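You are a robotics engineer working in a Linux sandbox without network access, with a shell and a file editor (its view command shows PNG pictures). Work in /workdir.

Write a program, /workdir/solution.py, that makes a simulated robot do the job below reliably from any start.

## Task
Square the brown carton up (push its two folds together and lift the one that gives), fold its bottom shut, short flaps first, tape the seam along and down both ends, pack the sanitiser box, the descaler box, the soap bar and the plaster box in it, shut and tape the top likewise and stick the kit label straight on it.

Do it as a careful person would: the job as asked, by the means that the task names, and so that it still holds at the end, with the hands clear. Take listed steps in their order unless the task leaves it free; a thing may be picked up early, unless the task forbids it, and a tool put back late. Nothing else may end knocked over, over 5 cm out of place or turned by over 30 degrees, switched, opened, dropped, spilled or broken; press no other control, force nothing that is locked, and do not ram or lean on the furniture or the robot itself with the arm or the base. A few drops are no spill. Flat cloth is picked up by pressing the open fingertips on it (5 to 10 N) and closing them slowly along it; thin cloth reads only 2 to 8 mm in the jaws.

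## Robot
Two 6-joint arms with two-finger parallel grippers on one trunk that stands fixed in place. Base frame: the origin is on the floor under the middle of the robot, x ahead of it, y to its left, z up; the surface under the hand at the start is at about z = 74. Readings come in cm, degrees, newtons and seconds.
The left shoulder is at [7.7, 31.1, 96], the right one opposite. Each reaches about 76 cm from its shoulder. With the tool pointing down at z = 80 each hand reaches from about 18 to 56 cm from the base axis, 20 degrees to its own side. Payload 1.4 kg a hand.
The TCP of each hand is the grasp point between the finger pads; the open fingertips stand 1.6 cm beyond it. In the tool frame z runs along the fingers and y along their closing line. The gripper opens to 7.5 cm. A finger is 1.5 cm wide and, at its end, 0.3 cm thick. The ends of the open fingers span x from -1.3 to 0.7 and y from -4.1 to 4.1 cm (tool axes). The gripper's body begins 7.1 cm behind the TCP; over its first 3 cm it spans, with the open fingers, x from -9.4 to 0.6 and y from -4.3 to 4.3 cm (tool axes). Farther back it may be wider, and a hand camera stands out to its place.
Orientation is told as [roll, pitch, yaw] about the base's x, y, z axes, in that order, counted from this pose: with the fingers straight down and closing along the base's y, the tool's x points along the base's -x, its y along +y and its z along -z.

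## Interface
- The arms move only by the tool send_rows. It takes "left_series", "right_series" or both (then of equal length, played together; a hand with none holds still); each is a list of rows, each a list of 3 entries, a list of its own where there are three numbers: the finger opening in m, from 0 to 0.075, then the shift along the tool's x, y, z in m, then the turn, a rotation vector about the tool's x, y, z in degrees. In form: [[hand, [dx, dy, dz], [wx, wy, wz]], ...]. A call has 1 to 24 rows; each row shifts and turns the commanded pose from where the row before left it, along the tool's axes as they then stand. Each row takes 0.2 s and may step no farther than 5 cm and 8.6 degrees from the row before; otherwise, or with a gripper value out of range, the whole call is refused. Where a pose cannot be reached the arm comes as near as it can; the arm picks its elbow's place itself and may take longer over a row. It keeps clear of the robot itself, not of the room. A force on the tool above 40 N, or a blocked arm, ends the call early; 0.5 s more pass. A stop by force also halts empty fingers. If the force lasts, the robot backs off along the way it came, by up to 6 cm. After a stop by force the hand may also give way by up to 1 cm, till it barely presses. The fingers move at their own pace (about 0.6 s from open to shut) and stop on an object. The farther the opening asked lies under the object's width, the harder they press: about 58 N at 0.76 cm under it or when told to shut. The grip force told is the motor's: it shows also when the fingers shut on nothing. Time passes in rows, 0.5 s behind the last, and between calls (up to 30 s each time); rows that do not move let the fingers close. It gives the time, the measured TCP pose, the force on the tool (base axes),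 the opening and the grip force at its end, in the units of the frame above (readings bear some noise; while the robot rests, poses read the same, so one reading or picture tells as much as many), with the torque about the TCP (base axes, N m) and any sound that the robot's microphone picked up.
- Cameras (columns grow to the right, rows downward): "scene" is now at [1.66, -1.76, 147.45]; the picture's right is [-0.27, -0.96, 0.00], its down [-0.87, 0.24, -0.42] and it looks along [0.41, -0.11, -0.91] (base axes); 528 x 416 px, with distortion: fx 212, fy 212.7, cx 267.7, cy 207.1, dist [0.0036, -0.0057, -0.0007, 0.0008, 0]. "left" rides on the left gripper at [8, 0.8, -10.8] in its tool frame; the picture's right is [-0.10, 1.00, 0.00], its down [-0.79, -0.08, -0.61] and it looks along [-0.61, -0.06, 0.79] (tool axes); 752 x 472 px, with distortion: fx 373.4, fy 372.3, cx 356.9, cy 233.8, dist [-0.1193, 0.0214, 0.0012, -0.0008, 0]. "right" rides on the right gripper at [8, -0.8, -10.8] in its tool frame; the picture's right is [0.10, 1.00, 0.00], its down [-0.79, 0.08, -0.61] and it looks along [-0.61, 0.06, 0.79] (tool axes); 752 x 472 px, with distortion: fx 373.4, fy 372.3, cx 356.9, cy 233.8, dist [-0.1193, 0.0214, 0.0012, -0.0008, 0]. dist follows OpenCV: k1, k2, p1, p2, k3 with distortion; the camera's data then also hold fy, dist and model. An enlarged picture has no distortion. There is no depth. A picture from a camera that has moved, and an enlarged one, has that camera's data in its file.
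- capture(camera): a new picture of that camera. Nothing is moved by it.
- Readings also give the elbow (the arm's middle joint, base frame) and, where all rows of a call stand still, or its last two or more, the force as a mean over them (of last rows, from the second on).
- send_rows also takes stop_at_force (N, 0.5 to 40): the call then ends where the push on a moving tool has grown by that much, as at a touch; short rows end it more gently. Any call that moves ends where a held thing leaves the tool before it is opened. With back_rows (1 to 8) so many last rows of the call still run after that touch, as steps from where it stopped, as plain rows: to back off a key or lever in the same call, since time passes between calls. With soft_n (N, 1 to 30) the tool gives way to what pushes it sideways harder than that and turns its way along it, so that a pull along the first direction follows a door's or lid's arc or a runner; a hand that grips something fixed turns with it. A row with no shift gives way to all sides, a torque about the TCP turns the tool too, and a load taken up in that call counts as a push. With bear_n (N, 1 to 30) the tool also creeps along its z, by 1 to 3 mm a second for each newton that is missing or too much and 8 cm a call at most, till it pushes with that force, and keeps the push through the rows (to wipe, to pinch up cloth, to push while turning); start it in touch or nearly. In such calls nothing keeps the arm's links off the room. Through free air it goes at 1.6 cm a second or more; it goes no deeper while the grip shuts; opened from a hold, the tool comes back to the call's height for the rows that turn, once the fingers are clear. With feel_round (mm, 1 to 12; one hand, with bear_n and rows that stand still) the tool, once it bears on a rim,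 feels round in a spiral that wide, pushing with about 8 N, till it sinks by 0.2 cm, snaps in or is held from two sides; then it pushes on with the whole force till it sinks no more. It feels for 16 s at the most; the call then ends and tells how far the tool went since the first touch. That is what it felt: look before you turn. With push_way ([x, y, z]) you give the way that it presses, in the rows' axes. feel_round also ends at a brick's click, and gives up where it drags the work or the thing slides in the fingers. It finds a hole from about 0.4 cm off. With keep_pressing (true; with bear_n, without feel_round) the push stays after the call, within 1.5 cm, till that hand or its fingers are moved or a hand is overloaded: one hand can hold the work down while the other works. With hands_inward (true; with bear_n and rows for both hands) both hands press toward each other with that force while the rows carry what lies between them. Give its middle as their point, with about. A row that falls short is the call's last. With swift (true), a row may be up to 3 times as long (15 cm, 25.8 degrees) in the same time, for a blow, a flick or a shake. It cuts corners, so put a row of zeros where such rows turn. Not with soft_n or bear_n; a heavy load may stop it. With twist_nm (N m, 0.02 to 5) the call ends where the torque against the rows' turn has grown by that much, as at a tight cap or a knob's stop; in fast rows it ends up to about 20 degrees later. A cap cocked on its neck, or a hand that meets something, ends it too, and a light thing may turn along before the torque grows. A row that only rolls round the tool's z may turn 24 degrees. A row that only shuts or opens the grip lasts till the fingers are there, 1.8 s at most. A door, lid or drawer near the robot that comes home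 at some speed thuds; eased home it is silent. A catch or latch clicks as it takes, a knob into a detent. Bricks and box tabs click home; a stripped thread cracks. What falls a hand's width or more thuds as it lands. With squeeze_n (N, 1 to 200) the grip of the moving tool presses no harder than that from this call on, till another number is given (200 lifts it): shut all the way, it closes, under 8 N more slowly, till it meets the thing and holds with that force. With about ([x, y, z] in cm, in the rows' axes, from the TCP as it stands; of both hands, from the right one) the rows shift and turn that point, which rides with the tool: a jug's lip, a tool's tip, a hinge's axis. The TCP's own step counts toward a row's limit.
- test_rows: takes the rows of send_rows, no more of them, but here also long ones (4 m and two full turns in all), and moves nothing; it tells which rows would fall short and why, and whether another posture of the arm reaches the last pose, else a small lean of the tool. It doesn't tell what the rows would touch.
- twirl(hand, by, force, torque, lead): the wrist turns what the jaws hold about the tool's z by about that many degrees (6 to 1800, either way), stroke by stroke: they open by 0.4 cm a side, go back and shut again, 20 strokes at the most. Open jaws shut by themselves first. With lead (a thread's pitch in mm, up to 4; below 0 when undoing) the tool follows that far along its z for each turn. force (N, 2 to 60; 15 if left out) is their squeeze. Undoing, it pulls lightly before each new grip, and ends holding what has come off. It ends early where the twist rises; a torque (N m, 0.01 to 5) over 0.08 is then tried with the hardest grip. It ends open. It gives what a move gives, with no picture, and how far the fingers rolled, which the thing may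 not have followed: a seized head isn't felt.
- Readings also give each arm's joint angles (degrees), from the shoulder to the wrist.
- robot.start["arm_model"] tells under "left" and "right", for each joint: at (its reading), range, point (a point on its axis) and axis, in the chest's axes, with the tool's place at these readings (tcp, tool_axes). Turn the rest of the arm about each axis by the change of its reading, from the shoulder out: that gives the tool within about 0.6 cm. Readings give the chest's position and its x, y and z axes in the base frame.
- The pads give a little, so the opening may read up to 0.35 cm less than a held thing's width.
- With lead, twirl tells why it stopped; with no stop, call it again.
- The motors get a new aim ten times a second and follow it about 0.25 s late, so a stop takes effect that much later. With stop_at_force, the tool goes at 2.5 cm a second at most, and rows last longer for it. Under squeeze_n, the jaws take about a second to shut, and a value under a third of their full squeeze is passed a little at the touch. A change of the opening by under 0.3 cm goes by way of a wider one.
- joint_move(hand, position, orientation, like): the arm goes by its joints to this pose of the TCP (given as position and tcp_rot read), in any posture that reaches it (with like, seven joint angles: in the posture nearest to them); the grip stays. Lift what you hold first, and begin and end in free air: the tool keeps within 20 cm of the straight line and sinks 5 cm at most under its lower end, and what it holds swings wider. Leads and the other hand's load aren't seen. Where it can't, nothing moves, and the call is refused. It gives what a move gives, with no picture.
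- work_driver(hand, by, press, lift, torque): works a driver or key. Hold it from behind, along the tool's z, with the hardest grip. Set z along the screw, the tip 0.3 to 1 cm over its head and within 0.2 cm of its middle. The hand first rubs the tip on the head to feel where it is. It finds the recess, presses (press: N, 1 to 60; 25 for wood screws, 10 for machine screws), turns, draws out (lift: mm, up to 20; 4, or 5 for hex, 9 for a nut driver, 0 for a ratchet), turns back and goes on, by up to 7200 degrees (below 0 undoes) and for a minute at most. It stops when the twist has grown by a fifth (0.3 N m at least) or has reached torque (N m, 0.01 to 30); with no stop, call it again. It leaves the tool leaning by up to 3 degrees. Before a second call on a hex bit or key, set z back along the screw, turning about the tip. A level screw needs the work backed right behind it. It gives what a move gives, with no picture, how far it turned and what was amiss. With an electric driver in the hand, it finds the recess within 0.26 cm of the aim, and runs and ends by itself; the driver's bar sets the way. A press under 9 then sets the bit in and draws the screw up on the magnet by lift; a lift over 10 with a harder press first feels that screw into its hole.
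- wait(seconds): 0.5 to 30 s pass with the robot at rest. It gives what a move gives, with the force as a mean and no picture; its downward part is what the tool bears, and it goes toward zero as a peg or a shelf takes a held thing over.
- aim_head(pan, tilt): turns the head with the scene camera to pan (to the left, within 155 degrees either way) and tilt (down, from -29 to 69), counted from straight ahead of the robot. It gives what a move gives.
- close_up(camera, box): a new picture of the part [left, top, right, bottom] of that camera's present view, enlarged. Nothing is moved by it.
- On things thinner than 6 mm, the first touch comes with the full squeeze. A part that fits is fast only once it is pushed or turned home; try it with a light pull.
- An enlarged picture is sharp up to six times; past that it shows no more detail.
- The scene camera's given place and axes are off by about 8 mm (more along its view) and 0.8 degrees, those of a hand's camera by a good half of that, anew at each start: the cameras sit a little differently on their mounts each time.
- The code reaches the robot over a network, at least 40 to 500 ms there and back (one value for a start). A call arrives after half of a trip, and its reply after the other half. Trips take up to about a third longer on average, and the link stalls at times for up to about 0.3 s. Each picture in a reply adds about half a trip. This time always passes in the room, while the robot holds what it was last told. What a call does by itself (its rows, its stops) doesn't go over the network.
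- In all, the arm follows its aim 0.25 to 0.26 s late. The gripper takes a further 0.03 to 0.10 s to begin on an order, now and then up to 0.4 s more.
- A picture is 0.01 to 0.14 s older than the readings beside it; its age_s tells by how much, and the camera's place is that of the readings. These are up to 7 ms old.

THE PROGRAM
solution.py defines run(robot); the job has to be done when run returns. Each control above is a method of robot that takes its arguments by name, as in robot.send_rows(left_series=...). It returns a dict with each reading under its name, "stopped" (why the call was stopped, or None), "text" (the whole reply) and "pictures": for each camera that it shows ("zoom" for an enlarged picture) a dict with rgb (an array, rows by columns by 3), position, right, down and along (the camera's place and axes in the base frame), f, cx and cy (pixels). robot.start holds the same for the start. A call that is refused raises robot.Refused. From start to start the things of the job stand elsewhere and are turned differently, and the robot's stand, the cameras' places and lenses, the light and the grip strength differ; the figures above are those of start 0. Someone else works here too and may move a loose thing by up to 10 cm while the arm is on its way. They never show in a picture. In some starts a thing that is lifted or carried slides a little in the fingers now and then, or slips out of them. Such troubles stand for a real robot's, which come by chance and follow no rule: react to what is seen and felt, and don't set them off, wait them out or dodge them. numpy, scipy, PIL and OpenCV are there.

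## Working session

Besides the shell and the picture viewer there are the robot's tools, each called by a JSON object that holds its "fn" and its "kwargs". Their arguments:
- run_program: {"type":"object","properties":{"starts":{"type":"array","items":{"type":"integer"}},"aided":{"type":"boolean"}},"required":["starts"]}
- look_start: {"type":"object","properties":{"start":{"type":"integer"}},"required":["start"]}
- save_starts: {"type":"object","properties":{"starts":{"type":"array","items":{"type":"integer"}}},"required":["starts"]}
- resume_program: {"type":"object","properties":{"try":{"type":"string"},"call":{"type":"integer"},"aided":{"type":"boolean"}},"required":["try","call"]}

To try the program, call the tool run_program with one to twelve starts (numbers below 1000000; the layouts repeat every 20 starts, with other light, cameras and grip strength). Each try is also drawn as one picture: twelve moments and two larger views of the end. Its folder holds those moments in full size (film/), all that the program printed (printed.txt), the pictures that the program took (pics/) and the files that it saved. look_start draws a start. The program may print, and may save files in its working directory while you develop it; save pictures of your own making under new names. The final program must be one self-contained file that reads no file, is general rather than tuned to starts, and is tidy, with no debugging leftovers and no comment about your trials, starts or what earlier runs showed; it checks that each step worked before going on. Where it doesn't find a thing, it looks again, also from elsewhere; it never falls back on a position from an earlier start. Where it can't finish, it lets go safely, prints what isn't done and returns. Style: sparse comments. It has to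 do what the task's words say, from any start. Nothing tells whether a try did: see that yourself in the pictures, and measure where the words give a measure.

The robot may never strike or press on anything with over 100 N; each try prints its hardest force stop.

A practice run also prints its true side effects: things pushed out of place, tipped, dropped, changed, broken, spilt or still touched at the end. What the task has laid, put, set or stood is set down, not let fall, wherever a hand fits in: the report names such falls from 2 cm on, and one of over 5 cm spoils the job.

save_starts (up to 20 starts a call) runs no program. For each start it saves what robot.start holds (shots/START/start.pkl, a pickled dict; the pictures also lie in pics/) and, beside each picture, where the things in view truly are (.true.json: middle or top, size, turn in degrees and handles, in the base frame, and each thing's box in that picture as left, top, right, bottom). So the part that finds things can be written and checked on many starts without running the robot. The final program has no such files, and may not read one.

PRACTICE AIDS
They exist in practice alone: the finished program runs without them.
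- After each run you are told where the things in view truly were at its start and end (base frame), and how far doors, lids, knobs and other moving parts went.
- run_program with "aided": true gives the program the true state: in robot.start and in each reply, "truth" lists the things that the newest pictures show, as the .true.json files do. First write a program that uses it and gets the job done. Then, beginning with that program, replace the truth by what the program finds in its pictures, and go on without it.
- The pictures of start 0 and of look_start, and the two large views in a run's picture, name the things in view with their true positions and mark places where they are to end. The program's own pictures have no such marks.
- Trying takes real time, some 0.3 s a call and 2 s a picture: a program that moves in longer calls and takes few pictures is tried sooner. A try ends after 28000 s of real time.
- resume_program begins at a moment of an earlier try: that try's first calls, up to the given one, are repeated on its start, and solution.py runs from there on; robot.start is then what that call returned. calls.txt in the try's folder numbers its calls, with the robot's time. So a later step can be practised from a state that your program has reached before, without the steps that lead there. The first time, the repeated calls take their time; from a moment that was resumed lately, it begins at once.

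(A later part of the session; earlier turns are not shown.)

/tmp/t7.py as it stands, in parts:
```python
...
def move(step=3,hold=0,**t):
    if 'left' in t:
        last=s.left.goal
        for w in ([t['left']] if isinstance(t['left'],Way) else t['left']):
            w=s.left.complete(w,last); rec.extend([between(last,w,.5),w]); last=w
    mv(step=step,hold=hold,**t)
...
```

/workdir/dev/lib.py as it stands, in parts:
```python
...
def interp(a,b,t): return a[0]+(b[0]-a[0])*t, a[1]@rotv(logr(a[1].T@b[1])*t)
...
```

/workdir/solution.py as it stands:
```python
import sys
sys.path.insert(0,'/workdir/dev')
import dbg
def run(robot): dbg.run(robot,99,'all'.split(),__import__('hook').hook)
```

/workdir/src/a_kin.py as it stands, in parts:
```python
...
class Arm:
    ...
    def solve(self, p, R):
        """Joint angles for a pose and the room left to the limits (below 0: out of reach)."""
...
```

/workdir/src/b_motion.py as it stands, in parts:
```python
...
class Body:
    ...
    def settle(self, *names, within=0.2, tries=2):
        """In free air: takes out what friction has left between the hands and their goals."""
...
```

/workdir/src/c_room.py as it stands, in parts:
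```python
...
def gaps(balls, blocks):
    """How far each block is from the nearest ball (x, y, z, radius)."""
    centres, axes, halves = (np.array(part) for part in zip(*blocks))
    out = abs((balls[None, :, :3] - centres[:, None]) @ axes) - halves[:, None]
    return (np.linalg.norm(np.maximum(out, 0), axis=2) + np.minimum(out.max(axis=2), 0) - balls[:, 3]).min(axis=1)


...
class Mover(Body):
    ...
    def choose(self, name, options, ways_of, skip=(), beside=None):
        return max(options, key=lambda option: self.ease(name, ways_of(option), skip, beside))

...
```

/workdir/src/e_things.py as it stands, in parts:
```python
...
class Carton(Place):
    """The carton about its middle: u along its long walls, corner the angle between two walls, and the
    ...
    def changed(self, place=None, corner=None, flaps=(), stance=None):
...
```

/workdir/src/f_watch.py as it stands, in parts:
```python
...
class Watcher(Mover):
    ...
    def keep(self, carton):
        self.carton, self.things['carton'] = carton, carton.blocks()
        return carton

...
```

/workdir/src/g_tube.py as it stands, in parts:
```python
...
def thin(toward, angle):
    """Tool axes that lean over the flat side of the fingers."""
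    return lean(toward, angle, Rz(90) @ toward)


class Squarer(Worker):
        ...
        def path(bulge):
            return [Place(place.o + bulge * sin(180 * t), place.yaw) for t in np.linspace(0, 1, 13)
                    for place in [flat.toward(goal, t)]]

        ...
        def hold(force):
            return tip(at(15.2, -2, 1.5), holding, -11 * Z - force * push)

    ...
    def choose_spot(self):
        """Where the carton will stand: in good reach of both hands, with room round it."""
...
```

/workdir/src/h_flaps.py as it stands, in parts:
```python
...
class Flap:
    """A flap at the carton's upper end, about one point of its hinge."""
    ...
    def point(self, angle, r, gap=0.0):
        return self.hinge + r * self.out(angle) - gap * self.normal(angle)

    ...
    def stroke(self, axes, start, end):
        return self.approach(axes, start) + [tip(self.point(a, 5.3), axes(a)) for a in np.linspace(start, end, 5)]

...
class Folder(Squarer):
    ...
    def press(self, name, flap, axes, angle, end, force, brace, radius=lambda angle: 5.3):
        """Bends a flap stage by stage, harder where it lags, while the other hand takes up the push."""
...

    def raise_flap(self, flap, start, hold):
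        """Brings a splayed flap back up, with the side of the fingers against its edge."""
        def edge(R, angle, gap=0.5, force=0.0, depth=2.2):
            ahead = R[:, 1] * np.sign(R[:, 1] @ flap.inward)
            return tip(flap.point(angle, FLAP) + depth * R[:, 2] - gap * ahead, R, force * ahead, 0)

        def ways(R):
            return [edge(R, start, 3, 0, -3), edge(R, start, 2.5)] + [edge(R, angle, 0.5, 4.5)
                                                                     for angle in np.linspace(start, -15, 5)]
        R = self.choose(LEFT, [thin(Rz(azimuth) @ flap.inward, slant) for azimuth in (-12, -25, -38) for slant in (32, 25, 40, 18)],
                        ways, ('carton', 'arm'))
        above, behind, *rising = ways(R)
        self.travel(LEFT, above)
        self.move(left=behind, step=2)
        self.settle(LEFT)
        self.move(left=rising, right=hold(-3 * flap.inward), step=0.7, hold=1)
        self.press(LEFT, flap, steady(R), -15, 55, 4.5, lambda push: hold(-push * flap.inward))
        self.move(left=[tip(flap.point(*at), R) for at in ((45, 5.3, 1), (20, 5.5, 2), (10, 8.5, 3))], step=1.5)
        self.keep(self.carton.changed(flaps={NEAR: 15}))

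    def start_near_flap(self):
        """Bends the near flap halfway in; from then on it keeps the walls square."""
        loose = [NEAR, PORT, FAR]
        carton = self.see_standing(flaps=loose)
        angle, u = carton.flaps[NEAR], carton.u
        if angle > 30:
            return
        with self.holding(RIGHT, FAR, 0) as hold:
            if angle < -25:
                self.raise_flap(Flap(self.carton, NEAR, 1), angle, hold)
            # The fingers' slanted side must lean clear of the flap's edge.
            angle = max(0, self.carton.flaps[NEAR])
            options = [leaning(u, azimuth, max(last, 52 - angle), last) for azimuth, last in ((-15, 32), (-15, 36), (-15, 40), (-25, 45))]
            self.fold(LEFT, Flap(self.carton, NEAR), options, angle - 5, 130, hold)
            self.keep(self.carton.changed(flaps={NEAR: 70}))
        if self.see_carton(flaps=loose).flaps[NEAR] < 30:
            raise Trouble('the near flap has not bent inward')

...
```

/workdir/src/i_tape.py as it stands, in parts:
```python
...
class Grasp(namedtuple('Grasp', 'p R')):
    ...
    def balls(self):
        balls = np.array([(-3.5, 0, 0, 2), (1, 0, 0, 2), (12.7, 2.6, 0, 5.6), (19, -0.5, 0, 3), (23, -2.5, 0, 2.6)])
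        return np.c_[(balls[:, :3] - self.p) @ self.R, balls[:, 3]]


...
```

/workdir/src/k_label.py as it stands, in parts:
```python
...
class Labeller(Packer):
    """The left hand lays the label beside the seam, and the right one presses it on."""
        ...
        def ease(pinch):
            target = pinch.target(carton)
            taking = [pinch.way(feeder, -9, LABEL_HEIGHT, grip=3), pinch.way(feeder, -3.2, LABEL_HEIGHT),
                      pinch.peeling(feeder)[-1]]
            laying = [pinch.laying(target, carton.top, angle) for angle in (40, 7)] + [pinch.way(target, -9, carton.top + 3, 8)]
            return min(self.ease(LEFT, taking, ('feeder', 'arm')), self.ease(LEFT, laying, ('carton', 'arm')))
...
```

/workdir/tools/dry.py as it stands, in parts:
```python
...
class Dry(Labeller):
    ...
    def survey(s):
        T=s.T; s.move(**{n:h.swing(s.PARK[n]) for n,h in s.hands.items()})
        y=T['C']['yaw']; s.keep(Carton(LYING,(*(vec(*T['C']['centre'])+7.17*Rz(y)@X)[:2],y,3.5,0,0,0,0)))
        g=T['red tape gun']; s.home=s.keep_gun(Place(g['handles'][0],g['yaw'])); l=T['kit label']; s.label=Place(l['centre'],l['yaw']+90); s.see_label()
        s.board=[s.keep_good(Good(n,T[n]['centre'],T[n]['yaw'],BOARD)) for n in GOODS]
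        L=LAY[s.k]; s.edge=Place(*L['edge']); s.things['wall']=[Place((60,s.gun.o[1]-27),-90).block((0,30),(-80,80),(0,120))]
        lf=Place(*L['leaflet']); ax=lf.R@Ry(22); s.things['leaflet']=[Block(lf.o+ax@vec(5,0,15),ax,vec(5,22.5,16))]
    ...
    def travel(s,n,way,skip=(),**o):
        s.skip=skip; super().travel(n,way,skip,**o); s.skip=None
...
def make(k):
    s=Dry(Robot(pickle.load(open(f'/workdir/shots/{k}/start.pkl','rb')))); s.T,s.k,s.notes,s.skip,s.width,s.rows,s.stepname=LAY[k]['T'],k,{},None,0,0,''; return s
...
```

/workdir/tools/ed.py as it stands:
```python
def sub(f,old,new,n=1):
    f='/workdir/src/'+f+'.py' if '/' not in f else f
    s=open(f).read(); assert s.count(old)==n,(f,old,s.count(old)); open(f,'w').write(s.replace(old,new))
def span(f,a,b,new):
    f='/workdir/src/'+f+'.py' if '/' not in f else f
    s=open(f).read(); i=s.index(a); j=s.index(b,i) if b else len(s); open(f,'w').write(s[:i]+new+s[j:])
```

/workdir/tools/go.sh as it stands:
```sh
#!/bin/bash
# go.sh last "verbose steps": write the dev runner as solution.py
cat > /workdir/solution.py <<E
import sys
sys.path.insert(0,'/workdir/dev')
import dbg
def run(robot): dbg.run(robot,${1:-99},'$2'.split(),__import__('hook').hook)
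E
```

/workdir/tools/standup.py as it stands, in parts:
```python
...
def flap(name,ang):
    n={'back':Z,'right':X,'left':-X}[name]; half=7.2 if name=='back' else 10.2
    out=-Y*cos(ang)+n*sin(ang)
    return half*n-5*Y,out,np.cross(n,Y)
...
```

```bash
cd /workdir; cat > /tmp/e7.py <<'E'
from ed import *
span('h_flaps','    def raise_flap','    def start_near_flap','''    def raise_flap(self, flap, start, hold):
        """Brings a splayed flap back up, with the side of the fingers against its edge."""
        def sloping(azimuth, first):
            return lambda angle: thin(Rz(azimuth) @ flap.inward, np.interp(angle, (-60, -15), (first, 36)))

        def edge(axes, angle, gap=0.6, force=0.0, depth=1.8):
            R = axes(angle)
            ahead = R[:, 1] * np.sign(R[:, 1] @ flap.inward)
            return tip(flap.point(angle, FLAP) + depth * R[:, 2] - gap * flap.inward, R, force * ahead, 0)

        def ways(axes):
            return ([edge(axes, start, 3, 0, -3), edge(axes, start, 2.8)]
                    + [edge(axes, angle, 0.6, 4.5, 2.2) for angle in np.linspace(start, -15, 5)])
        axes = self.choose(LEFT, [sloping(azimuth, first) for first in (32, 26, 21) for azimuth in (-12, -25)],
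                           lambda axes: ways(axes)[:2] + flap.stroke(axes, -15, 55), ('carton', 'arm'))
        above, behind, *rising = ways(axes)
        self.travel(LEFT, above)
        self.move(left=behind, step=2)
        self.settle(LEFT)
        self.move(left=rising, right=hold(-3 * flap.inward), step=0.7, hold=1)
        self.press(LEFT, flap, axes, -15, 55, 4.5, lambda push: hold(-push * flap.inward))
        self.move(left=[tip(flap.point(*at), axes(0)) for at in ((45, 5.3, 1), (20, 5.5, 2), (10, 8.5, 3))], step=1.5)
        self.keep(self.carton.changed(flaps={NEAR: 15}))

''')
E
PYTHONPATH=tools python /tmp/e7.py; (FIRST=6 LAST=18 python tools/dry.py 5 11 1 & FIRST=6 LAST=18 python tools/dry.py 12 14 7; wait) | cut -c1-250
```

```text
12 spot [ 39. -25.] -30 slides 1 None r40:37,-43 r20:37,-43 17s
     start_near_flap raise_flap BODY -0.0
14 spot [ 40. -18.] -25 slides 1 None r40:43,-1 r40:40,-1 19s
     start_near_flap raise_flap BODY -0.5; shut_short_flaps press ARM 1.0
7 spot [ 43. -25.] -30 slides 1 None l10:35,12 17s
5 spot [ 39. -18.] -25 slides 1 None l0:40,-1 r40:31,-31 20s
     start_near_flap raise_flap BODY -0.6; shut_short_flaps press ARM 1.0
11 spot [ 40. -19.] -26 slides 1 None l0:28,11 l0:28,11 l0:31,11 l0:31,11 22s
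     start_near_flap raise_flap BODY -0.5
1 spot [ 42. -27.] -31 slides 1 None l0:34,11 l30:31,11 r-30:28,-37 17s
     pack take_good/travel l carton 0.9; pack put_good/travel r carton -0.0
```

```bash
cd /workdir; cat > /tmp/t10.py <<'E'
import sys; sys.path.insert(0,'/workdir/tools')
from dry import *
s=make(5); s.survey(); s.choose_spot()
c=s.keep(Carton(UPRIGHT,(39,-18,-25,90,-72,0,0,0)))
def choose(name,options,ways_of,skip=(),beside=None):
    for o in options:
        ws=ways_of(o); qs=[s.left.arm.solve(w.p,w.R)[0] for w in ws]
        if len(ws)>5: print(round(s.ease(name,ws,skip),1),np.round([gaps(s.balls(LEFT,q,0),s.things['stand']).min() for q in qs],1))
    return Labeller.choose(s,name,options,ways_of,skip,beside)
s.choose=choose
pl=s.play
def play(plans,**o):
    if LEFT in plans: print('play',np.round([gaps(s.balls(LEFT,s.left.arm.solve(*e[1])[0],0),s.things['stand']).min() for e in plans[LEFT]],1)[-12:])
    return pl(plans,**o)
s.play=play
s.raise_flap(Flap(c,NEAR,1),-72,lambda f:s.right.goal)
E
python /tmp/t10.py
```

```text
-1.3 [ 0.4 -0.3  3.6  2.9  4.5  5.5  6.3  6.8  7.2]
-1.3 [ 1.3 -0.3  4.5  2.9  4.5  5.4  6.2  6.7  7.1]
0.7 [1.9 0.1 3.6 2.9 4.5 5.5 6.3 6.8 7.2]
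0.7 [2.3 0.1 4.5 2.9 4.5 5.4 6.2 6.7 7.1]
2.2 [2.4 0.4 3.6 2.9 4.5 5.5 6.3 6.8 7.2]
2.2 [3.  0.4 4.5 2.9 4.5 5.4 6.2 6.7 7.1]
play [17.3 16.1 14.9 13.4 11.6  9.9  8.6  7.4  6.1  4.8  3.5  2.2]
play [ 1.5  0.8 -0.7]
play [5.1 5.1 5.1 5.1 5.2 5.2 5.3 5.3 5.4 5.5 5.6 5.6]
play [5.9 6.3 6.6]
play [6.8 6.9 7. ]
play [7.1 7.3 7.5]
play [7.4 7.3 7.2]
play [6.6 6.7 6.4 6.1 5.8 5.5 5.3 5. ]
```

```bash
cd /workdir; tools/go.sh 99 all; python tools/dry.py 6 | cut -c1-200
```

```text
6 spot [ 43. -18.] -25 slides 1 (-3.6, 26, 1, 0) l0:46,2 r20:46,-1 r40:46,-1 r10:46,-1 19s
     shut_short_flaps press ARM 0.9
```

{"fn": "run_program", "kwargs": {"starts": [46,48,50,52,53,56,58,59,41,45,54,55], "aided": true}}

```text
start 46: the program ran to its end; ended at 1661 s after 854 calls; force stops 0; side effects: none; picture: runs/115_start46/film.png
truly, at the start (base frame, cm): brown carton middle [40.2, -8.7, 74.2], turned -70.0 degrees; sanitiser box middle [37.6, 23.8, 76.6], turned -93.0 degrees; brown carton inside top [36.0, -10.3, 81.3], turned -70.0 degrees; descaler box middle [37.5, 11.8, 76.3], turned -88.0 degrees; soap bar middle [29.2, 23.8, 76.1], turned -93.0 degrees; plaster box middle [29.1, 11.8, 76.2], turned -88.0 degrees; kit label middle [54.9, 15.2, 81.5], turned -120.0 degrees; stores board middle [33.3, 17.8, 74.4], turned -91.0 degrees; brown carton left bottom flap middle [31.4, -8.7, 74.8], turned to 0.0 degrees (shut 90.0, open 0.0); brown carton front bottom flap middle [32.1, -11.7, 74.2], turned to 0.0 degrees (shut 90.0, open 0.0); brown carton left wall middle [39.2, -5.9, 74.8], turned to 2.0 degrees (shut 90.0, open 0.0); label feeder middle [58.2, 13.3, 77.7], turned -120.0 degrees; brown carton left top flap middle [46.9, -3.1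, 74.8], turned to 0.0 degrees (shut 90.0, open 0.0); brown carton back bottom flap middle [36.9, -24.8, 75.1], turned to 0.0 degrees (shut 90.0, open 0.0); brown carton back wall middle [45.0, -21.9, 75.1], turned to 178.0 degrees (shut 90.0, open 0.0); brown carton front top flap middle [48.3, -5.8, 74.2], turned to 0.0 degrees (shut 90.0, open 0.0)
truly, at the end (base frame, cm): brown carton middle [44.7, -22.5, 79.2], turned 175.0 degrees; sanitiser box middle [28.1, -0.7, 75.8], turned 89.0 degrees; brown carton inside top [45.4, -15.2, 75.0], turned 175.0 degrees; descaler box middle [47.8, -18.4, 76.3], turned 174.0 degrees; soap bar middle [39.9, -17.9, 76.1], turned 172.0 degrees; plaster box middle [39.3, -11.8, 76.4], turned -7.0 degrees; kit label middle [54.9, 15.2, 81.5], turned -120.0 degrees; red tape gun middle [44.3, -53.2, 76.9], turned 23.0 degrees; brown carton front top flap middle [44.7, -22.7, 87.9], turned to 0.5 degrees (shut 90.0, open 0.0); brown carton right top flap middle [31.4, -14.4, 85.0], turned to -74.8 degrees (shut 90.0, open 0.0); brown carton right wall middle [34.9, -14.4, 79.4], turned to 87.2 degrees (shut 90.0, open 0.0); stores board middle [33.3, 17.8, 74.4], turned -91.0 degrees; brown carton front bottom flap middle [45.0, -18.8, 74.2], turned to 88.6 degrees (shut 90.0, open 0.0); brown carton right bottom flap middle [38.5, -14.4, 74.7], turned to 89.6 degrees (shut 90.0, open 0.0); brown carton left top flap middle [55.2, -16.5, 87.7], turned to -1.0 degrees (shut 90.0, open 0.0)
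truly, parts that move: brown carton left bottom flap turns from 90 (shut) to 0 (open) degrees: 0 at the start, -0.4 to 145 on the way, 89.6 at the end; brown carton front bottom flap turns from 90 (shut) to 0 (open) degrees: 0 at the start, -8 to 88.8 on the way, 88.6 at the end; brown carton left wall turns from 90 (shut) to 0 (open) degrees: 2 at the start, 2 to 135 on the way, 87.2 at the end; brown carton left top flap turns from 90 (shut) to 0 (open) degrees: 0 at the start, -1.3 to 1.3 on the way, -1 at the end; brown carton back bottom flap turns from 90 (shut) to 0 (open) degrees: 0 at the start, -41.8 to 90.3 on the way, 88.4 at the end; brown carton back wall turns from 90 (shut) to 0 (open) degrees: 178 at the start, 45 to 178 on the way, 92.8 at the end; brown carton front top flap turns from 90 (shut) to 0 (open) degrees: 0 at the start, -1.2 to 11.9 on the way, 0.5 at the end; brown carton back top flap turns from 90 (shut) to 0 (open) degrees: 0 at the start, -9.3 to 4.1 on the way, -1.5 at the end
tape, try 1: a move was stopped: stopped in row 5 (right hand): the arm was blocked; the commanded pose is now the measured one
splay, try 1: the near flap has not bent outward
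splay, try 2: the near flap has not bent outward
splay, try 3: the near flap has not bent outward
pack, try 1: the carton has been moved
pack, try 2: the thing to be taken has been moved
pack, try 3: the thing to be taken has been moved
shut short flaps, try 1: an arm does not get past the robot itself
shut short flaps, try 2: a flap does not give
shut short flaps, try 3: the carton does not look as it should

start 48: the program ran to its end; ended at 1535 s after 737 calls; force stops 0; side effects: none; picture: runs/115_start48/film.png
truly, at the start (base frame, cm): brown carton middle [42.1, -5.4, 74.2], turned -86.0 degrees; sanitiser box middle [29.5, 15.9, 76.6], turned 74.0 degrees; brown carton inside top [37.6, -5.7, 81.3], turned -86.0 degrees; descaler box middle [32.4, 27.5, 76.3], turned 78.0 degrees; soap bar middle [37.7, 13.8, 76.1], turned 74.0 degrees; plaster box middle [40.6, 25.5, 76.2], turned 78.0 degrees; kit label middle [51.8, 15.1, 81.5], turned -97.0 degrees; brown carton front bottom flap middle [33.4, -5.9, 74.2], turned to 0.0 degrees (shut 90.0, open 0.0); brown carton left bottom flap middle [33.6, -2.9, 74.8], turned to 0.0 degrees (shut 90.0, open 0.0); brown carton back bottom flap middle [34.3, -19.9, 75.1], turned to 0.0 degrees (shut 90.0, open 0.0); brown carton left wall middle [41.9, -2.4, 74.8], turned to 2.0 degrees (shut 90.0, open 0.0); brown carton back wall middle [42.9, -19.4, 75.1], turned to 178.0 degrees (shut 90.0, open 0.0); stores board middle [35.1, 20.7, 74.4], turned 76.0 degrees; brown carton left top flap middle [50.1, -1.9, 74.8], turned to 0.0 degrees (shut 90.0, open 0.0); brown carton front top flap middle [50.7, -4.9, 74.2], turned to 0.0 degrees (shut 90.0, open 0.0); brown carton back top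 flap middle [51.6, -18.8, 75.1], turned to 0.0 degrees (shut 90.0, open 0.0)
truly, at the end (base frame, cm): brown carton middle [43.5, -21.8, 79.4], turned 163.0 degrees; sanitiser box middle [47.6, -11.7, 76.4], turned -17.0 degrees; brown carton inside top [45.6, -15.0, 74.8], turned 163.0 degrees; descaler box middle [45.5, -18.0, 76.2], turned -22.0 degrees; soap bar middle [37.7, 13.8, 76.1], turned 74.0 degrees; plaster box middle [40.6, 25.5, 76.2], turned 78.0 degrees; kit label middle [51.8, 15.1, 81.5], turned -97.0 degrees; red tape gun middle [40.2, -52.5, 76.9], turned 21.0 degrees; brown carton front top flap middle [43.5, -21.7, 88.0], turned to 0.3 degrees (shut 90.0, open 0.0); stores board middle [35.1, 20.7, 74.4], turned 76.0 degrees; brown carton right top flap middle [32.4, -11.0, 85.4], turned to -66.8 degrees (shut 90.0, open 0.0); brown carton right wall middle [35.5, -11.9, 79.3], turned to 87.2 degrees (shut 90.0, open 0.0); brown carton front bottom flap middle [44.5, -18.4, 74.3], turned to 89.6 degrees (shut 90.0, open 0.0); brown carton left top flap middle [55.1, -17.8, 87.6], turned to -0.9 degrees (shut 90.0, open 0.0)
truly, parts that move: brown carton front bottom flap turns from 90 (shut) to 0 (open) degrees: 0 at the start, -9 to 90.3 on the way, 89.6 at the end; brown carton left bottom flap turns from 90 (shut) to 0 (open) degrees: 0 at the start, -0.1 to 141.8 on the way, 89.7 at the end; brown carton back bottom flap turns from 90 (shut) to 0 (open) degrees: 0 at the start, -43 to 90.3 on the way, 89.4 at the end; brown carton left wall turns from 90 (shut) to 0 (open) degrees: 2 at the start, 2 to 135 on the way, 87.2 at the end; brown carton back wall turns from 90 (shut) to 0 (open) degrees: 178 at the start, 45 to 178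 on the way, 92.8 at the end; brown carton left top flap turns from 90 (shut) to 0 (open) degrees: 0 at the start, -1.1 to 1.9 on the way, -0.9 at the end; brown carton front top flap turns from 90 (shut) to 0 (open) degrees: 0 at the start, -1.4 to 12 on the way, 0.3 at the end; brown carton back top flap turns from 90 (shut) to 0 (open) degrees: 0 at the start, -8.2 to 5.3 on the way, -1.5 at the end
splay, try 1: the near flap has not bent outward
splay, try 2: the near flap has not bent outward
splay, try 3: the near flap has not bent outward
pack, try 1: the carton has been moved
pack, try 2: the carton does not look as it should
pack, try 3: the carton does not look as it should
pack, try 1: the carton does not look as it should
pack, try 2: the carton does not look as it should
pack, try 3: the carton does not look as it should
pack, try 1: the carton does not look as it should
pack, try 2: the carton does not look as it should
pack, try 3: the carton does not look as it should
shut short flaps, try 1: an arm does not get past the robot itself
shut short flaps, try 2: an arm does not get past the robot itself
shut short flaps, try 3: a move was stopped: stopped in row 2 (right hand): the arm was blocked; the commanded pose is now the measured one

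start 50: the program ran to its end; ended at 1772 s after 808 calls; force stops 0; side effects: none; picture: runs/115_start50/film.png
truly, at the start (base frame, cm): brown carton middle [40.0, -10.5, 74.2], turned -67.0 degrees; sanitiser box middle [41.8, 32.2, 76.6], turned -92.0 degrees; brown carton inside top [35.9, -12.2, 81.3], turned -67.0 degrees; descaler box middle [41.9, 20.2, 76.3], turned -87.0 degrees; soap bar middle [33.4, 32.2, 76.1], turned -92.0 degrees; plaster box middle [33.5, 20.2, 76.2], turned -87.0 degrees; kit label middle [53.1, 12.1, 81.5], turned -69.0 degrees; brown carton left bottom flap middle [31.3, -10.9, 74.8], turned to 0.0 degrees (shut 90.0, open 0.0); brown carton left wall middle [38.8, -7.7, 74.8], turned to 2.0 degrees (shut 90.0, open 0.0); brown carton front bottom flap middle [32.1, -13.9, 74.2], turned to 0.0 degrees (shut 90.0, open 0.0); stores board middle [37.7, 26.2, 74.4], turned -89.0 degrees; brown carton left top flap middle [46.4, -4.5, 74.8], turned to 0.0 degrees (shut 90.0, open 0.0); brown carton front top flap middle [48.0, -7.1, 74.2], turned to 0.0 degrees (shut 90.0, open 0.0); brown carton back bottom flap middle [37.6, -26.7, 75.1], turned to 0.0 degrees (shut 90.0, open 0.0); brown carton back wall middle [45.5, -23.3, 75.1], turned to 178.0 degrees (shut 90.0, open 0.0); label feeder middle [56.6, 13.4, 77.7], turned -69.0 degrees
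truly, at the end (base frame, cm): brown carton middle [43.5, -22.5, 79.2], turned 165.0 degrees; sanitiser box middle [48.0, -12.3, 76.5], turned 162.0 degrees; brown carton inside top [45.3, -15.6, 74.8], turned 165.0 degrees; descaler box middle [46.9, -19.0, 76.2], turned 165.0 degrees; soap bar middle [39.3, -17.4, 76.0], turned -15.0 degrees; plaster box middle [40.2, -10.8, 76.2], turned 164.0 degrees; kit label middle [53.1, 12.1, 81.5], turned -69.0 degrees; red tape gun middle [40.1, -52.9, 76.9], turned 30.0 degrees; brown carton front top flap middle [43.4, -22.6, 87.9], turned to 0.6 degrees (shut 90.0, open 0.0); stores board middle [37.7, 26.2, 74.4], turned -89.0 degrees; brown carton right top flap middle [31.9, -12.2, 85.3], turned to -68.4 degrees (shut 90.0, open 0.0); brown carton right wall middle [35.2, -12.9, 79.3], turned to 87.2 degrees (shut 90.0, open 0.0); brown carton left top flap middle [54.9, -18.2, 87.5], turned to -1.2 degrees (shut 90.0, open 0.0); brown carton front bottom flap middle [44.4, -19.1, 74.2], turned to 89.8 degrees (shut 90.0, open 0.0); brown carton right bottom flap middle [38.7, -13.6, 74.6], turned to 89.7 degrees (shut 90.0, open 0.0)
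truly, parts that move: brown carton left bottom flap turns from 90 (shut) to 0 (open) degrees: 0 at the start, -0.3 to 143.6 on the way, 89.7 at the end; brown carton left wall turns from 90 (shut) to 0 (open) degrees: 2 at the start, 2 to 135 on the way, 87.2 at the end; brown carton front bottom flap turns from 90 (shut) to 0 (open) degrees: 0 at the start, -8.3 to 90.3 on the way, 89.8 at the end; brown carton left top flap turns from 90 (shut) to 0 (open) degrees: 0 at the start, -1.3 to 1.1 on the way, -1.2 at the end; brown carton front top flap turns from 90 (shut) to 0 (open) degrees: 0 at the start, -1 to 8.2 on the way, 0.6 at the end; brown carton back bottom flap turns from 90 (shut) to 0 (open) degrees: 0 at the start, -40.2 to 90.3 on the way, 89.6 at the end; brown carton back wall turns from 90 (shut) to 0 (open) degrees: 178 at the start, 45 to 178 on the way, 92.8 at the end; brown carton back top flap turns from 90 (shut) to 0 (open) degrees: 0 at the start, -9.9 to 4.2 on the way, -1.5 at the end
tape, try 1: the strip has a gap
tape, try 2: the strip has a gap
shut short flaps, try 1: an arm does not get past the robot itself
shut short flaps, try 2: an arm does not get past the robot itself
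shut short flaps, try 3: an arm does not get past the robot itself

start 52: the program ran to its end; ended at 1604 s after 860 calls; force stops 0; side effects: kit board was pushed out of place; picture: runs/115_start52/film.png
truly, at the start (base frame, cm): brown carton middle [48.1, -23.1, 74.2], turned -109.0 degrees; sanitiser box middle [49.6, 8.3, 76.6], turned -92.0 degrees; brown carton inside top [43.9, -21.6, 81.3], turned -109.0 degrees; descaler box middle [49.6, -3.7, 76.3], turned -88.0 degrees; soap bar middle [41.2, 8.3, 76.1], turned -92.0 degrees; plaster box middle [41.2, -3.7, 76.2], turned -88.0 degrees; kit label middle [58.9, 4.6, 81.5], turned -85.0 degrees; brown carton back bottom flap middle [35.3, -33.4, 75.1], turned to 0.0 degrees (shut 90.0, open 0.0); brown carton front bottom flap middle [39.9, -20.2, 74.2], turned to 0.0 degrees (shut 90.0, open 0.0); brown carton left bottom flap middle [41.3, -17.5, 74.8], turned to 0.0 degrees (shut 90.0, open 0.0); brown carton back wall middle [43.4, -36.3, 75.1], turned to 178.0 degrees (shut 90.0, open 0.0); brown carton left wall middle [49.1, -20.2, 74.8], turned to 2.0 degrees (shut 90.0, open 0.0); brown carton back top flap middle [51.6, -39.2, 75.1], turned to 0.0 degrees (shut 90.0, open 0.0); brown carton front top flap middle [56.2, -26.0, 74.2], turned to 0.0 degrees (shut 90.0, open 0.0); brown carton left top flap middle [56.8, -23.0, 74.8], turned to 0.0 degrees (shut 90.0, open 0.0); stores board middle [45.4, 2.3, 74.4], turned -90.0 degrees
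truly, at the end (base frame, cm): brown carton middle [39.5, -30.0, 79.2], turned 158.0 degrees; sanitiser box middle [45.3, -20.5, 76.6], turned -24.0 degrees; brown carton inside top [42.3, -23.3, 74.9], turned 158.0 degrees; descaler box middle [43.5, -27.2, 76.2], turned 161.0 degrees; soap bar middle [36.4, -23.8, 76.1], turned 161.0 degrees; plaster box middle [36.9, -43.2, 75.4], turned 120.0 degrees; kit label middle [58.9, 4.6, 81.5], turned -85.0 degrees; brown carton front top flap middle [39.4, -30.2, 87.9], turned to -1.2 degrees (shut 90.0, open 0.0); brown carton right top flap middle [29.3, -18.4, 85.2], turned to -70.9 degrees (shut 90.0, open 0.0); brown carton left top flap middle [48.2, -26.1, 85.3], turned to 69.4 degrees (shut 90.0, open 0.0); brown carton right wall middle [32.5, -19.4, 79.4], turned to 87.3 degrees (shut 90.0, open 0.0); red tape gun middle [49.2, -57.2, 76.9], turned 27.0 degrees; brown carton front bottom flap middle [40.9, -26.6, 74.2], turned to 89.5 degrees (shut 90.0, open 0.0); brown carton back top flap middle [44.3, -16.6, 88.1], turned to -1.4 degrees (shut 90.0, open 0.0); brown carton right bottom flap middle [35.9, -20.5, 74.7], turned to 89.6 degrees (shut 90.0, open 0.0); brown carton left wall middle [51.4, -27.1, 79.4], turned to 87.3 degrees (shut 90.0, open 0.0)
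truly, parts that move: brown carton back bottom flap turns from 90 (shut) to 0 (open) degrees: 0 at the start, -42.9 to 90.3 on the way, 88.9 at the end; brown carton front bottom flap turns from 90 (shut) to 0 (open) degrees: 0 at the start, -9.4 to 90.3 on the way, 89.5 at the end; brown carton left bottom flap turns from 90 (shut) to 0 (open) degrees: 0 at the start, 0 to 143.9 on the way, 89.6 at the end; brown carton back wall turns from 90 (shut) to 0 (open) degrees: 178 at the start, 45 to 178 on the way, 92.7 at the end; brown carton left wall turns from 90 (shut) to 0 (open) degrees: 2 at the start, 2 to 135 on the way, 87.3 at the end; brown carton back top flap turns from 90 (shut) to 0 (open) degrees: 0 at the start, -11.6 to 4.8 on the way, -1.4 at the end; brown carton front top flap turns from 90 (shut) to 0 (open) degrees: 0 at the start, -2.2 to 9.6 on the way, -1.2 at the end; brown carton left top flap turns from 90 (shut) to 0 (open) degrees: 0 at the start, -0.9 to 122.7 on the way, 69.4 at the end
splay, try 1: the near flap has not bent outward
splay, try 2: the near flap has not bent outward
splay, try 3: the near flap has not bent outward
pack, try 1: the carton does not look as it should
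pack, try 2: the carton does not look as it should
pack, try 3: the carton does not look as it should
pack, try 1: the carton does not look as it should
pack, try 2: the carton does not look as it should
pack, try 3: the carton does not look as it should
shut short flaps, try 1: a flap does not give
shut short flaps, try 2: an arm does not get past the robot itself
shut short flaps, try 3: a flap does not give

start 53: the program ran to its end; ended at 1612 s after 752 calls; force stops 0; side effects: none; picture: runs/115_start53/film.png
truly, at the start (base frame, cm): brown carton middle [43.5, -18.3, 74.2], turned -96.0 degrees; sanitiser box middle [34.5, 0.6, 76.6], turned 92.0 degrees; brown carton inside top [39.1, -17.8, 81.3], turned -96.0 degrees; descaler box middle [33.6, 12.6, 76.3], turned 97.0 degrees; soap bar middle [42.9, 1.2, 76.1], turned 92.0 degrees; plaster box middle [42.0, 13.2, 76.2], turned 97.0 degrees; kit label middle [57.6, 8.3, 81.5], turned -109.0 degrees; brown carton left bottom flap middle [35.6, -14.4, 74.8], turned to 0.0 degrees (shut 90.0, open 0.0); brown carton front bottom flap middle [34.9, -17.4, 74.2], turned to 0.0 degrees (shut 90.0, open 0.0); brown carton back bottom flap middle [33.5, -31.3, 75.1], turned to 0.0 degrees (shut 90.0, open 0.0); brown carton left wall middle [43.8, -15.3, 74.8], turned to 2.0 degrees (shut 90.0, open 0.0); brown carton back wall middle [42.1, -32.2, 75.1], turned to 178.0 degrees (shut 90.0, open 0.0); brown carton left top flap middle [52.0, -16.1, 74.8], turned to 0.0 degrees (shut 90.0, open 0.0); brown carton front top flap middle [52.1, -19.1, 74.2], turned to 0.0 degrees (shut 90.0, open 0.0); stores board middle [38.3, 6.9, 74.4], turned 94.0 degrees; brown carton back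 top flap middle [50.7, -33.1, 75.1], turned to 0.0 degrees (shut 90.0, open 0.0)
truly, at the end (base frame, cm): brown carton middle [41.0, -27.8, 79.2], turned 150.0 degrees; sanitiser box middle [48.1, -19.6, 76.5], turned -30.0 degrees; brown carton inside top [44.6, -21.6, 74.8], turned 150.0 degrees; descaler box middle [45.2, -25.9, 76.2], turned -29.0 degrees; soap bar middle [38.3, -21.3, 76.0], turned -30.0 degrees; plaster box middle [41.4, -15.9, 76.1], turned -31.0 degrees; kit label middle [57.6, 8.3, 81.5], turned -109.0 degrees; brown carton front top flap middle [41.0, -27.8, 87.9], turned to 0.6 degrees (shut 90.0, open 0.0); red tape gun middle [42.5, -58.2, 76.9], turned 22.0 degrees; brown carton right top flap middle [33.9, -15.5, 87.0], turned to -31.3 degrees (shut 90.0, open 0.0); brown carton left top flap middle [53.2, -26.6, 87.5], turned to -0.9 degrees (shut 90.0, open 0.0); brown carton front bottom flap middle [42.8, -24.8, 74.2], turned to 90.0 degrees (shut 90.0, open 0.0); brown carton right wall middle [35.5, -16.4, 79.2], turned to 87.3 degrees (shut 90.0, open 0.0); brown carton left wall middle [53.1, -26.6, 79.2], turned to 87.3 degrees (shut 90.0, open 0.0); brown carton back top flap middle [47.7, -15.1, 87.9], turned to -0.0 degrees (shut 90.0, open 0.0); brown carton right bottom flap middle [38.7, -18.0, 74.5], turned to 89.7 degrees (shut 90.0, open 0.0)
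truly, parts that move: brown carton left bottom flap turns from 90 (shut) to 0 (open) degrees: 0 at the start, 0 to 143.3 on the way, 89.7 at the end; brown carton front bottom flap turns from 90 (shut) to 0 (open) degrees: 0 at the start, -9.1 to 90.3 on the way, 90 at the end; brown carton back bottom flap turns from 90 (shut) to 0 (open) degrees: 0 at the start, -47.2 to 90.3 on the way, 90 at the end; brown carton left wall turns from 90 (shut) to 0 (open) degrees: 2 at the start, 2 to 135 on the way, 87.3 at the end; brown carton back wall turns from 90 (shut) to 0 (open) degrees: 178 at the start, 45 to 178 on the way, 92.7 at the end; brown carton left top flap turns from 90 (shut) to 0 (open) degrees: 0 at the start, -4.1 to 1.5 on the way, -0.9 at the end; brown carton front top flap turns from 90 (shut) to 0 (open) degrees: 0 at the start, -0.6 to 10.2 on the way, 0.6 at the end; brown carton back top flap turns from 90 (shut) to 0 (open) degrees: 0 at the start, -2.1 to 5.7 on the way, -0 at the end
pack, try 1: the descaler box is not in the jaws
start near flap, try 1: the near flap has not bent inward
start near flap, try 2: the near flap has not bent inward
start near flap, try 3: the near flap has not bent inward

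start 56: the program ran to its end; ended at 1623 s after 669 calls; force stops 0; side effects: none; picture: runs/115_start56/film.png
truly, at the start (base frame, cm): brown carton middle [36.1, -17.6, 74.2], turned -95.0 degrees; sanitiser box middle [29.9, 3.3, 76.6], turned 106.0 degrees; brown carton inside top [31.7, -17.2, 81.3], turned -95.0 degrees; descaler box middle [26.1, 14.7, 76.3], turned 111.0 degrees; soap bar middle [37.9, 5.9, 76.1], turned 106.0 degrees; plaster box middle [34.1, 17.3, 76.2], turned 111.0 degrees; kit label middle [48.3, 1.5, 81.5], turned -95.0 degrees; stores board middle [32.0, 10.3, 74.4], turned 108.0 degrees; brown carton left bottom flap middle [28.2, -13.9, 74.8], turned to 0.0 degrees (shut 90.0, open 0.0); brown carton front bottom flap middle [27.5, -16.9, 74.2], turned to 0.0 degrees (shut 90.0, open 0.0); label feeder middle [52.1, 1.1, 77.7], turned -95.0 degrees; brown carton left wall middle [36.4, -14.6, 74.8], turned to 2.0 degrees (shut 90.0, open 0.0); brown carton back bottom flap middle [26.4, -30.8, 75.1], turned to 0.0 degrees (shut 90.0, open 0.0); brown carton back wall middle [35.0, -31.5, 75.1], turned to 178.0 degrees (shut 90.0, open 0.0); brown carton left top flap middle [44.6, -15.3, 74.8], turned to 0.0 degrees (shut 90.0, open 0.0); brown carton front top flap middle [44.7, -18.3, 74.2], turned to 0.0 degrees (shut 90.0, open 0.0)
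truly, at the end (base frame, cm): brown carton middle [42.2, -25.2, 79.2], turned 161.0 degrees; sanitiser box middle [47.5, -15.7, 76.5], turned -24.0 degrees; brown carton inside top [44.5, -18.4, 74.8], turned 161.0 degrees; descaler box middle [46.0, -22.3, 76.2], turned -19.0 degrees; soap bar middle [38.7, -19.3, 76.0], turned -19.0 degrees; plaster box middle [40.0, -13.1, 76.2], turned -20.0 degrees; kit label middle [48.3, 1.5, 81.5], turned -95.0 degrees; brown carton front top flap middle [42.2, -25.2, 87.9], turned to 0.2 degrees (shut 90.0, open 0.0); red tape gun middle [40.5, -59.9, 76.9], turned 28.0 degrees; brown carton right top flap middle [31.3, -14.1, 84.9], turned to -73.9 degrees (shut 90.0, open 0.0); folded teal t-shirt middle [53.4, 62.8, 76.9], turned -89.0 degrees; brown carton right wall middle [34.6, -15.0, 79.3], turned to 87.2 degrees (shut 90.0, open 0.0); brown carton left top flap middle [53.8, -21.6, 87.5], turned to 0.1 degrees (shut 90.0, open 0.0); folded teal t-shirt middle [54.1, 63.1, 74.9], turned -91.0 degrees; brown carton front bottom flap middle [43.4, -21.8, 74.2], turned to 89.8 degrees (shut 90.0, open 0.0); brown carton back top flap middle [46.2, -11.4, 88.0], turned to -1.5 degrees (shut 90.0, open 0.0)
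truly, parts that move: brown carton left bottom flap turns from 90 (shut) to 0 (open) degrees: 0 at the start, 0 to 143.1 on the way, 89.7 at the end; brown carton front bottom flap turns from 90 (shut) to 0 (open) degrees: 0 at the start, -9 to 90.4 on the way, 89.8 at the end; brown carton left wall turns from 90 (shut) to 0 (open) degrees: 2 at the start, 2 to 135 on the way, 87.2 at the end; brown carton back bottom flap turns from 90 (shut) to 0 (open) degrees: 0 at the start, -46.4 to 90.4 on the way, 89.6 at the end; brown carton back wall turns from 90 (shut) to 0 (open) degrees: 178 at the start, 45 to 178 on the way, 92.8 at the end; brown carton left top flap turns from 90 (shut) to 0 (open) degrees: 0 at the start, -0.8 to 1.7 on the way, 0.1 at the end; brown carton front top flap turns from 90 (shut) to 0 (open) degrees: 0 at the start, -0.7 to 8.7 on the way, 0.2 at the end; brown carton back top flap turns from 90 (shut) to 0 (open) degrees: 0 at the start, -10.1 to 4.2 on the way, -1.5 at the end
tape, try 1: a move was stopped: stopped in row 1 (right hand): the held thing left the tool; the commanded pose is now the measured one
splay, try 1: the near flap has not bent outward
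splay, try 2: the near flap has not bent outward
splay, try 3: the near flap has not bent outward
pack, try 1: the carton does not look as it should
pack, try 2: the carton does not look as it should
pack, try 3: the carton does not look as it should
shut short flaps, try 1: an arm does not get past the robot itself
shut short flaps, try 2: the carton does not look as it should
shut short flaps, try 3: an arm does not get past the robot itself

start 58: the program ran to its end; ended at 1326 s after 675 calls; force stops 0; side effects: none; picture: runs/115_start58/film.png
truly, at the start (base frame, cm): brown carton middle [42.7, -13.6, 74.2], turned -125.0 degrees; sanitiser box middle [30.2, 18.0, 76.6], turned 115.0 degrees; brown carton inside top [39.1, -11.1, 81.3], turned -125.0 degrees; descaler box middle [24.7, 28.6, 76.3], turned 120.0 degrees; soap bar middle [37.7, 21.8, 76.1], turned 115.0 degrees; plaster box middle [32.1, 32.5, 76.2], turned 120.0 degrees; kit label middle [48.4, 12.0, 81.5], turned -86.0 degrees; stores board middle [31.2, 25.2, 74.4], turned 118.0 degrees; brown carton front bottom flap middle [35.6, -8.7, 74.2], turned to 0.0 degrees (shut 90.0, open 0.0); brown carton left bottom flap middle [37.7, -6.4, 74.8], turned to 0.0 degrees (shut 90.0, open 0.0); brown carton back bottom flap middle [27.6, -20.1, 75.1], turned to 0.0 degrees (shut 90.0, open 0.0); label feeder middle [52.2, 12.3, 77.7], turned -86.0 degrees; brown carton left wall middle [44.4, -11.2, 74.8], turned to 2.0 degrees (shut 90.0, open 0.0); brown carton back wall middle [34.6, -25.1, 75.1], turned to 178.0 degrees (shut 90.0, open 0.0); brown carton left top flap middle [51.2, -15.9, 74.8], turned to 0.0 degrees (shut 90.0, open 0.0); brown carton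 front top flap middle [49.8, -18.6, 74.2], turned to 0.0 degrees (shut 90.0, open 0.0)
truly, at the end (base frame, cm): brown carton middle [44.5, -23.9, 79.5], turned 159.0 degrees; sanitiser box middle [48.6, -14.3, 76.6], turned 161.0 degrees; brown carton inside top [47.0, -17.3, 74.9], turned 159.0 degrees; descaler box middle [47.8, -21.4, 76.3], turned 167.0 degrees; soap bar middle [37.7, 21.8, 76.1], turned 115.0 degrees; plaster box middle [32.1, 32.5, 76.2], turned 120.0 degrees; kit label middle [48.4, 12.0, 81.5], turned -86.0 degrees; red tape gun middle [37.0, -52.6, 76.9], turned 19.0 degrees; brown carton front top flap middle [44.6, -23.5, 88.1], turned to 3.9 degrees (shut 90.0, open 0.0); stores board middle [31.2, 25.2, 74.4], turned 118.0 degrees; brown carton right top flap middle [34.2, -12.2, 85.0], turned to -74.1 degrees (shut 90.0, open 0.0); folded teal t-shirt middle [53.3, 67.8, 76.9], turned -89.0 degrees; brown carton right wall middle [37.4, -13.5, 79.4], turned to 88.9 degrees (shut 90.0, open 0.0); brown carton left top flap middle [56.4, -20.7, 87.6], turned to 0.8 degrees (shut 90.0, open 0.0); brown carton front bottom flap middle [45.7, -20.7, 74.3], turned to 89.6 degrees (shut 90.0, open 0.0); folded teal t-shirt middle [54.0, 68.1, 74.9], turned -91.0 degrees
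truly, parts that move: brown carton front bottom flap turns from 90 (shut) to 0 (open) degrees: 0 at the start, -9.1 to 90.4 on the way, 89.6 at the end; brown carton left bottom flap turns from 90 (shut) to 0 (open) degrees: 0 at the start, 0 to 142.9 on the way, 89.6 at the end; brown carton back bottom flap turns from 90 (shut) to 0 (open) degrees: 0 at the start, -41.5 to 90.4 on the way, 89 at the end; brown carton left wall turns from 90 (shut) to 0 (open) degrees: 2 at the start, 2 to 135 on the way, 88.9 at the end; brown carton back wall turns from 90 (shut) to 0 (open) degrees: 178 at the start, 45 to 178 on the way, 91.1 at the end; brown carton left top flap turns from 90 (shut) to 0 (open) degrees: 0 at the start, -0.7 to 2.5 on the way, 0.8 at the end; brown carton front top flap turns from 90 (shut) to 0 (open) degrees: 0 at the start, -0.3 to 15.9 on the way, 3.9 at the end; brown carton back top flap turns from 90 (shut) to 0 (open) degrees: 0 at the start, -6.9 to 8.2 on the way, -1.5 at the end
splay, try 1: the near flap has not bent outward
splay, try 2: the near flap has not bent outward
splay, try 3: the near flap has not bent outward
pack, try 1: the thing to be taken has been moved
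pack, try 1: the carton does not look as it should
pack, try 2: the carton does not look as it should
pack, try 3: the carton does not look as it should
pack, try 1: the carton does not look as it should
pack, try 2: the carton does not look as it should
pack, try 3: the carton does not look as it should
pack, try 1: the carton does not look as it should
pack, try 2: the carton does not look as it should
pack, try 3: the carton does not look as it should
shut short flaps, try 1: a move was stopped: stopped in row 2 (right hand): the arm was blocked; the commanded pose is now the measured one
shut short flaps, try 2: the carton does not look as it should
shut short flaps, try 3: the carton does not look as it should

start 59: the program ran to its end; ended at 2150 s after 1018 calls; force stops 0; side effects: kit descaler was dropped, not set down; descaler box was let fall 13 cm into its place; picture: runs/115_start59/film.png
truly, at the start (base frame, cm): brown carton middle [31.4, -13.4, 74.2], turned 8.0 degrees; sanitiser box middle [36.9, 28.2, 76.6], turned -108.0 degrees; brown carton inside top [32.0, -17.8, 81.3], turned 8.0 degrees; descaler box middle [33.7, 16.6, 76.3], turned -103.0 degrees; soap bar middle [28.9, 30.4, 76.1], turned -108.0 degrees; plaster box middle [25.6, 18.9, 76.2], turned -103.0 degrees; kit label middle [47.7, 10.9, 81.5], turned -99.0 degrees; stores board middle [31.3, 23.5, 74.4], turned -106.0 degrees; label feeder middle [51.5, 10.3, 77.7], turned -99.0 degrees; brown carton left wall middle [28.4, -13.8, 74.8], turned to 2.0 degrees (shut 90.0, open 0.0); brown carton left bottom flap middle [29.5, -22.0, 74.8], turned to 0.0 degrees (shut 90.0, open 0.0); brown carton left top flap middle [27.3, -5.7, 74.8], turned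 to 0.0 degrees (shut 90.0, open 0.0); brown carton front bottom flap middle [32.6, -22.0, 74.2], turned to 0.0 degrees (shut 90.0, open 0.0); brown carton front top flap middle [30.2, -4.9, 74.2], turned to 0.0 degrees (shut 90.0, open 0.0); brown carton back wall middle [45.2, -11.5, 75.1], turned to 178.0 degrees (shut 90.0, open 0.0); brown carton back top flap middle [44.0, -2.9, 75.1], turned to 0.0 degrees (shut 90.0, open 0.0)
truly, at the end (base frame, cm): brown carton middle [43.8, -22.8, 79.4], turned 168.0 degrees; sanitiser box middle [47.6, -12.8, 76.5], turned 179.0 degrees; brown carton inside top [45.3, -15.8, 74.9], turned 168.0 degrees; descaler box middle [33.3, -0.4, 75.5], turned -124.0 degrees; soap bar middle [38.7, -17.2, 76.1], turned -15.0 degrees; plaster box middle [39.1, -11.5, 76.2], turned 170.0 degrees; kit label middle [47.7, 10.9, 81.5], turned -99.0 degrees; red tape gun middle [40.0, -52.5, 76.9], turned 22.0 degrees; brown carton front top flap middle [43.9, -22.6, 88.0], turned to 0.5 degrees (shut 90.0, open 0.0); stores board middle [31.3, 23.5, 74.4], turned -106.0 degrees; brown carton right top flap middle [31.7, -13.0, 85.0], turned to -73.4 degrees (shut 90.0, open 0.0); brown carton right wall middle [35.0, -13.6, 79.3], turned to 87.2 degrees (shut 90.0, open 0.0); brown carton front bottom flap middle [44.6, -19.3, 74.3], turned to 89.6 degrees (shut 90.0, open 0.0); brown carton left top flap middle [55.0, -17.7, 87.6], turned to -0.5 degrees (shut 90.0, open 0.0); brown carton right bottom flap middle [38.5, -14.2, 74.6], turned to 89.7 degrees (shut 90.0, open 0.0); folded teal t-shirt middle [53.3, 72.8, 76.9], turned -89.0 degrees
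truly, parts that move: brown carton left wall turns from 90 (shut) to 0 (open) degrees: 2 at the start, 2 to 135 on the way, 87.2 at the end; brown carton left bottom flap turns from 90 (shut) to 0 (open) degrees: 0 at the start, 0 to 144.6 on the way, 89.7 at the end; brown carton left top flap turns from 90 (shut) to 0 (open) degrees: 0 at the start, -2.1 to 3.3 on the way, -0.5 at the end; brown carton front bottom flap turns from 90 (shut) to 0 (open) degrees: 0 at the start, -9.2 to 90.3 on the way, 89.6 at the end; brown carton front top flap turns from 90 (shut) to 0 (open) degrees: 0 at the start, -0.9 to 9.5 on the way, 0.5 at the end; brown carton back wall turns from 90 (shut) to 0 (open) degrees: 178 at the start, 45 to 178 on the way, 92.8 at the end; brown carton back top flap turns from 90 (shut) to 0 (open) degrees: 0 at the start, -7.5 to 5.7 on the way, -1.5 at the end; brown carton back bottom flap turns from 90 (shut) to 0 (open) degrees: 0 at the start, -39.8 to 90.4 on the way, 89.4 at the end
crack, try 1: an arm does not get past the robot itself
splay, try 1: the near flap has not bent outward
splay, try 2: the near flap has not bent outward
splay, try 3: the near flap has not bent outward
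pack, try 1: the carton has been moved
pack, try 2: a move was stopped: stopped in row 10 (right hand): the held thing left the tool; the commanded pose is now the measured one
pack, try 3: the thing to be taken has been moved
pack, try 1: the soap bar cannot be brought in reach
pack, try 2: the carton has been moved
shut short flaps, try 1: an arm does not get past the robot itself
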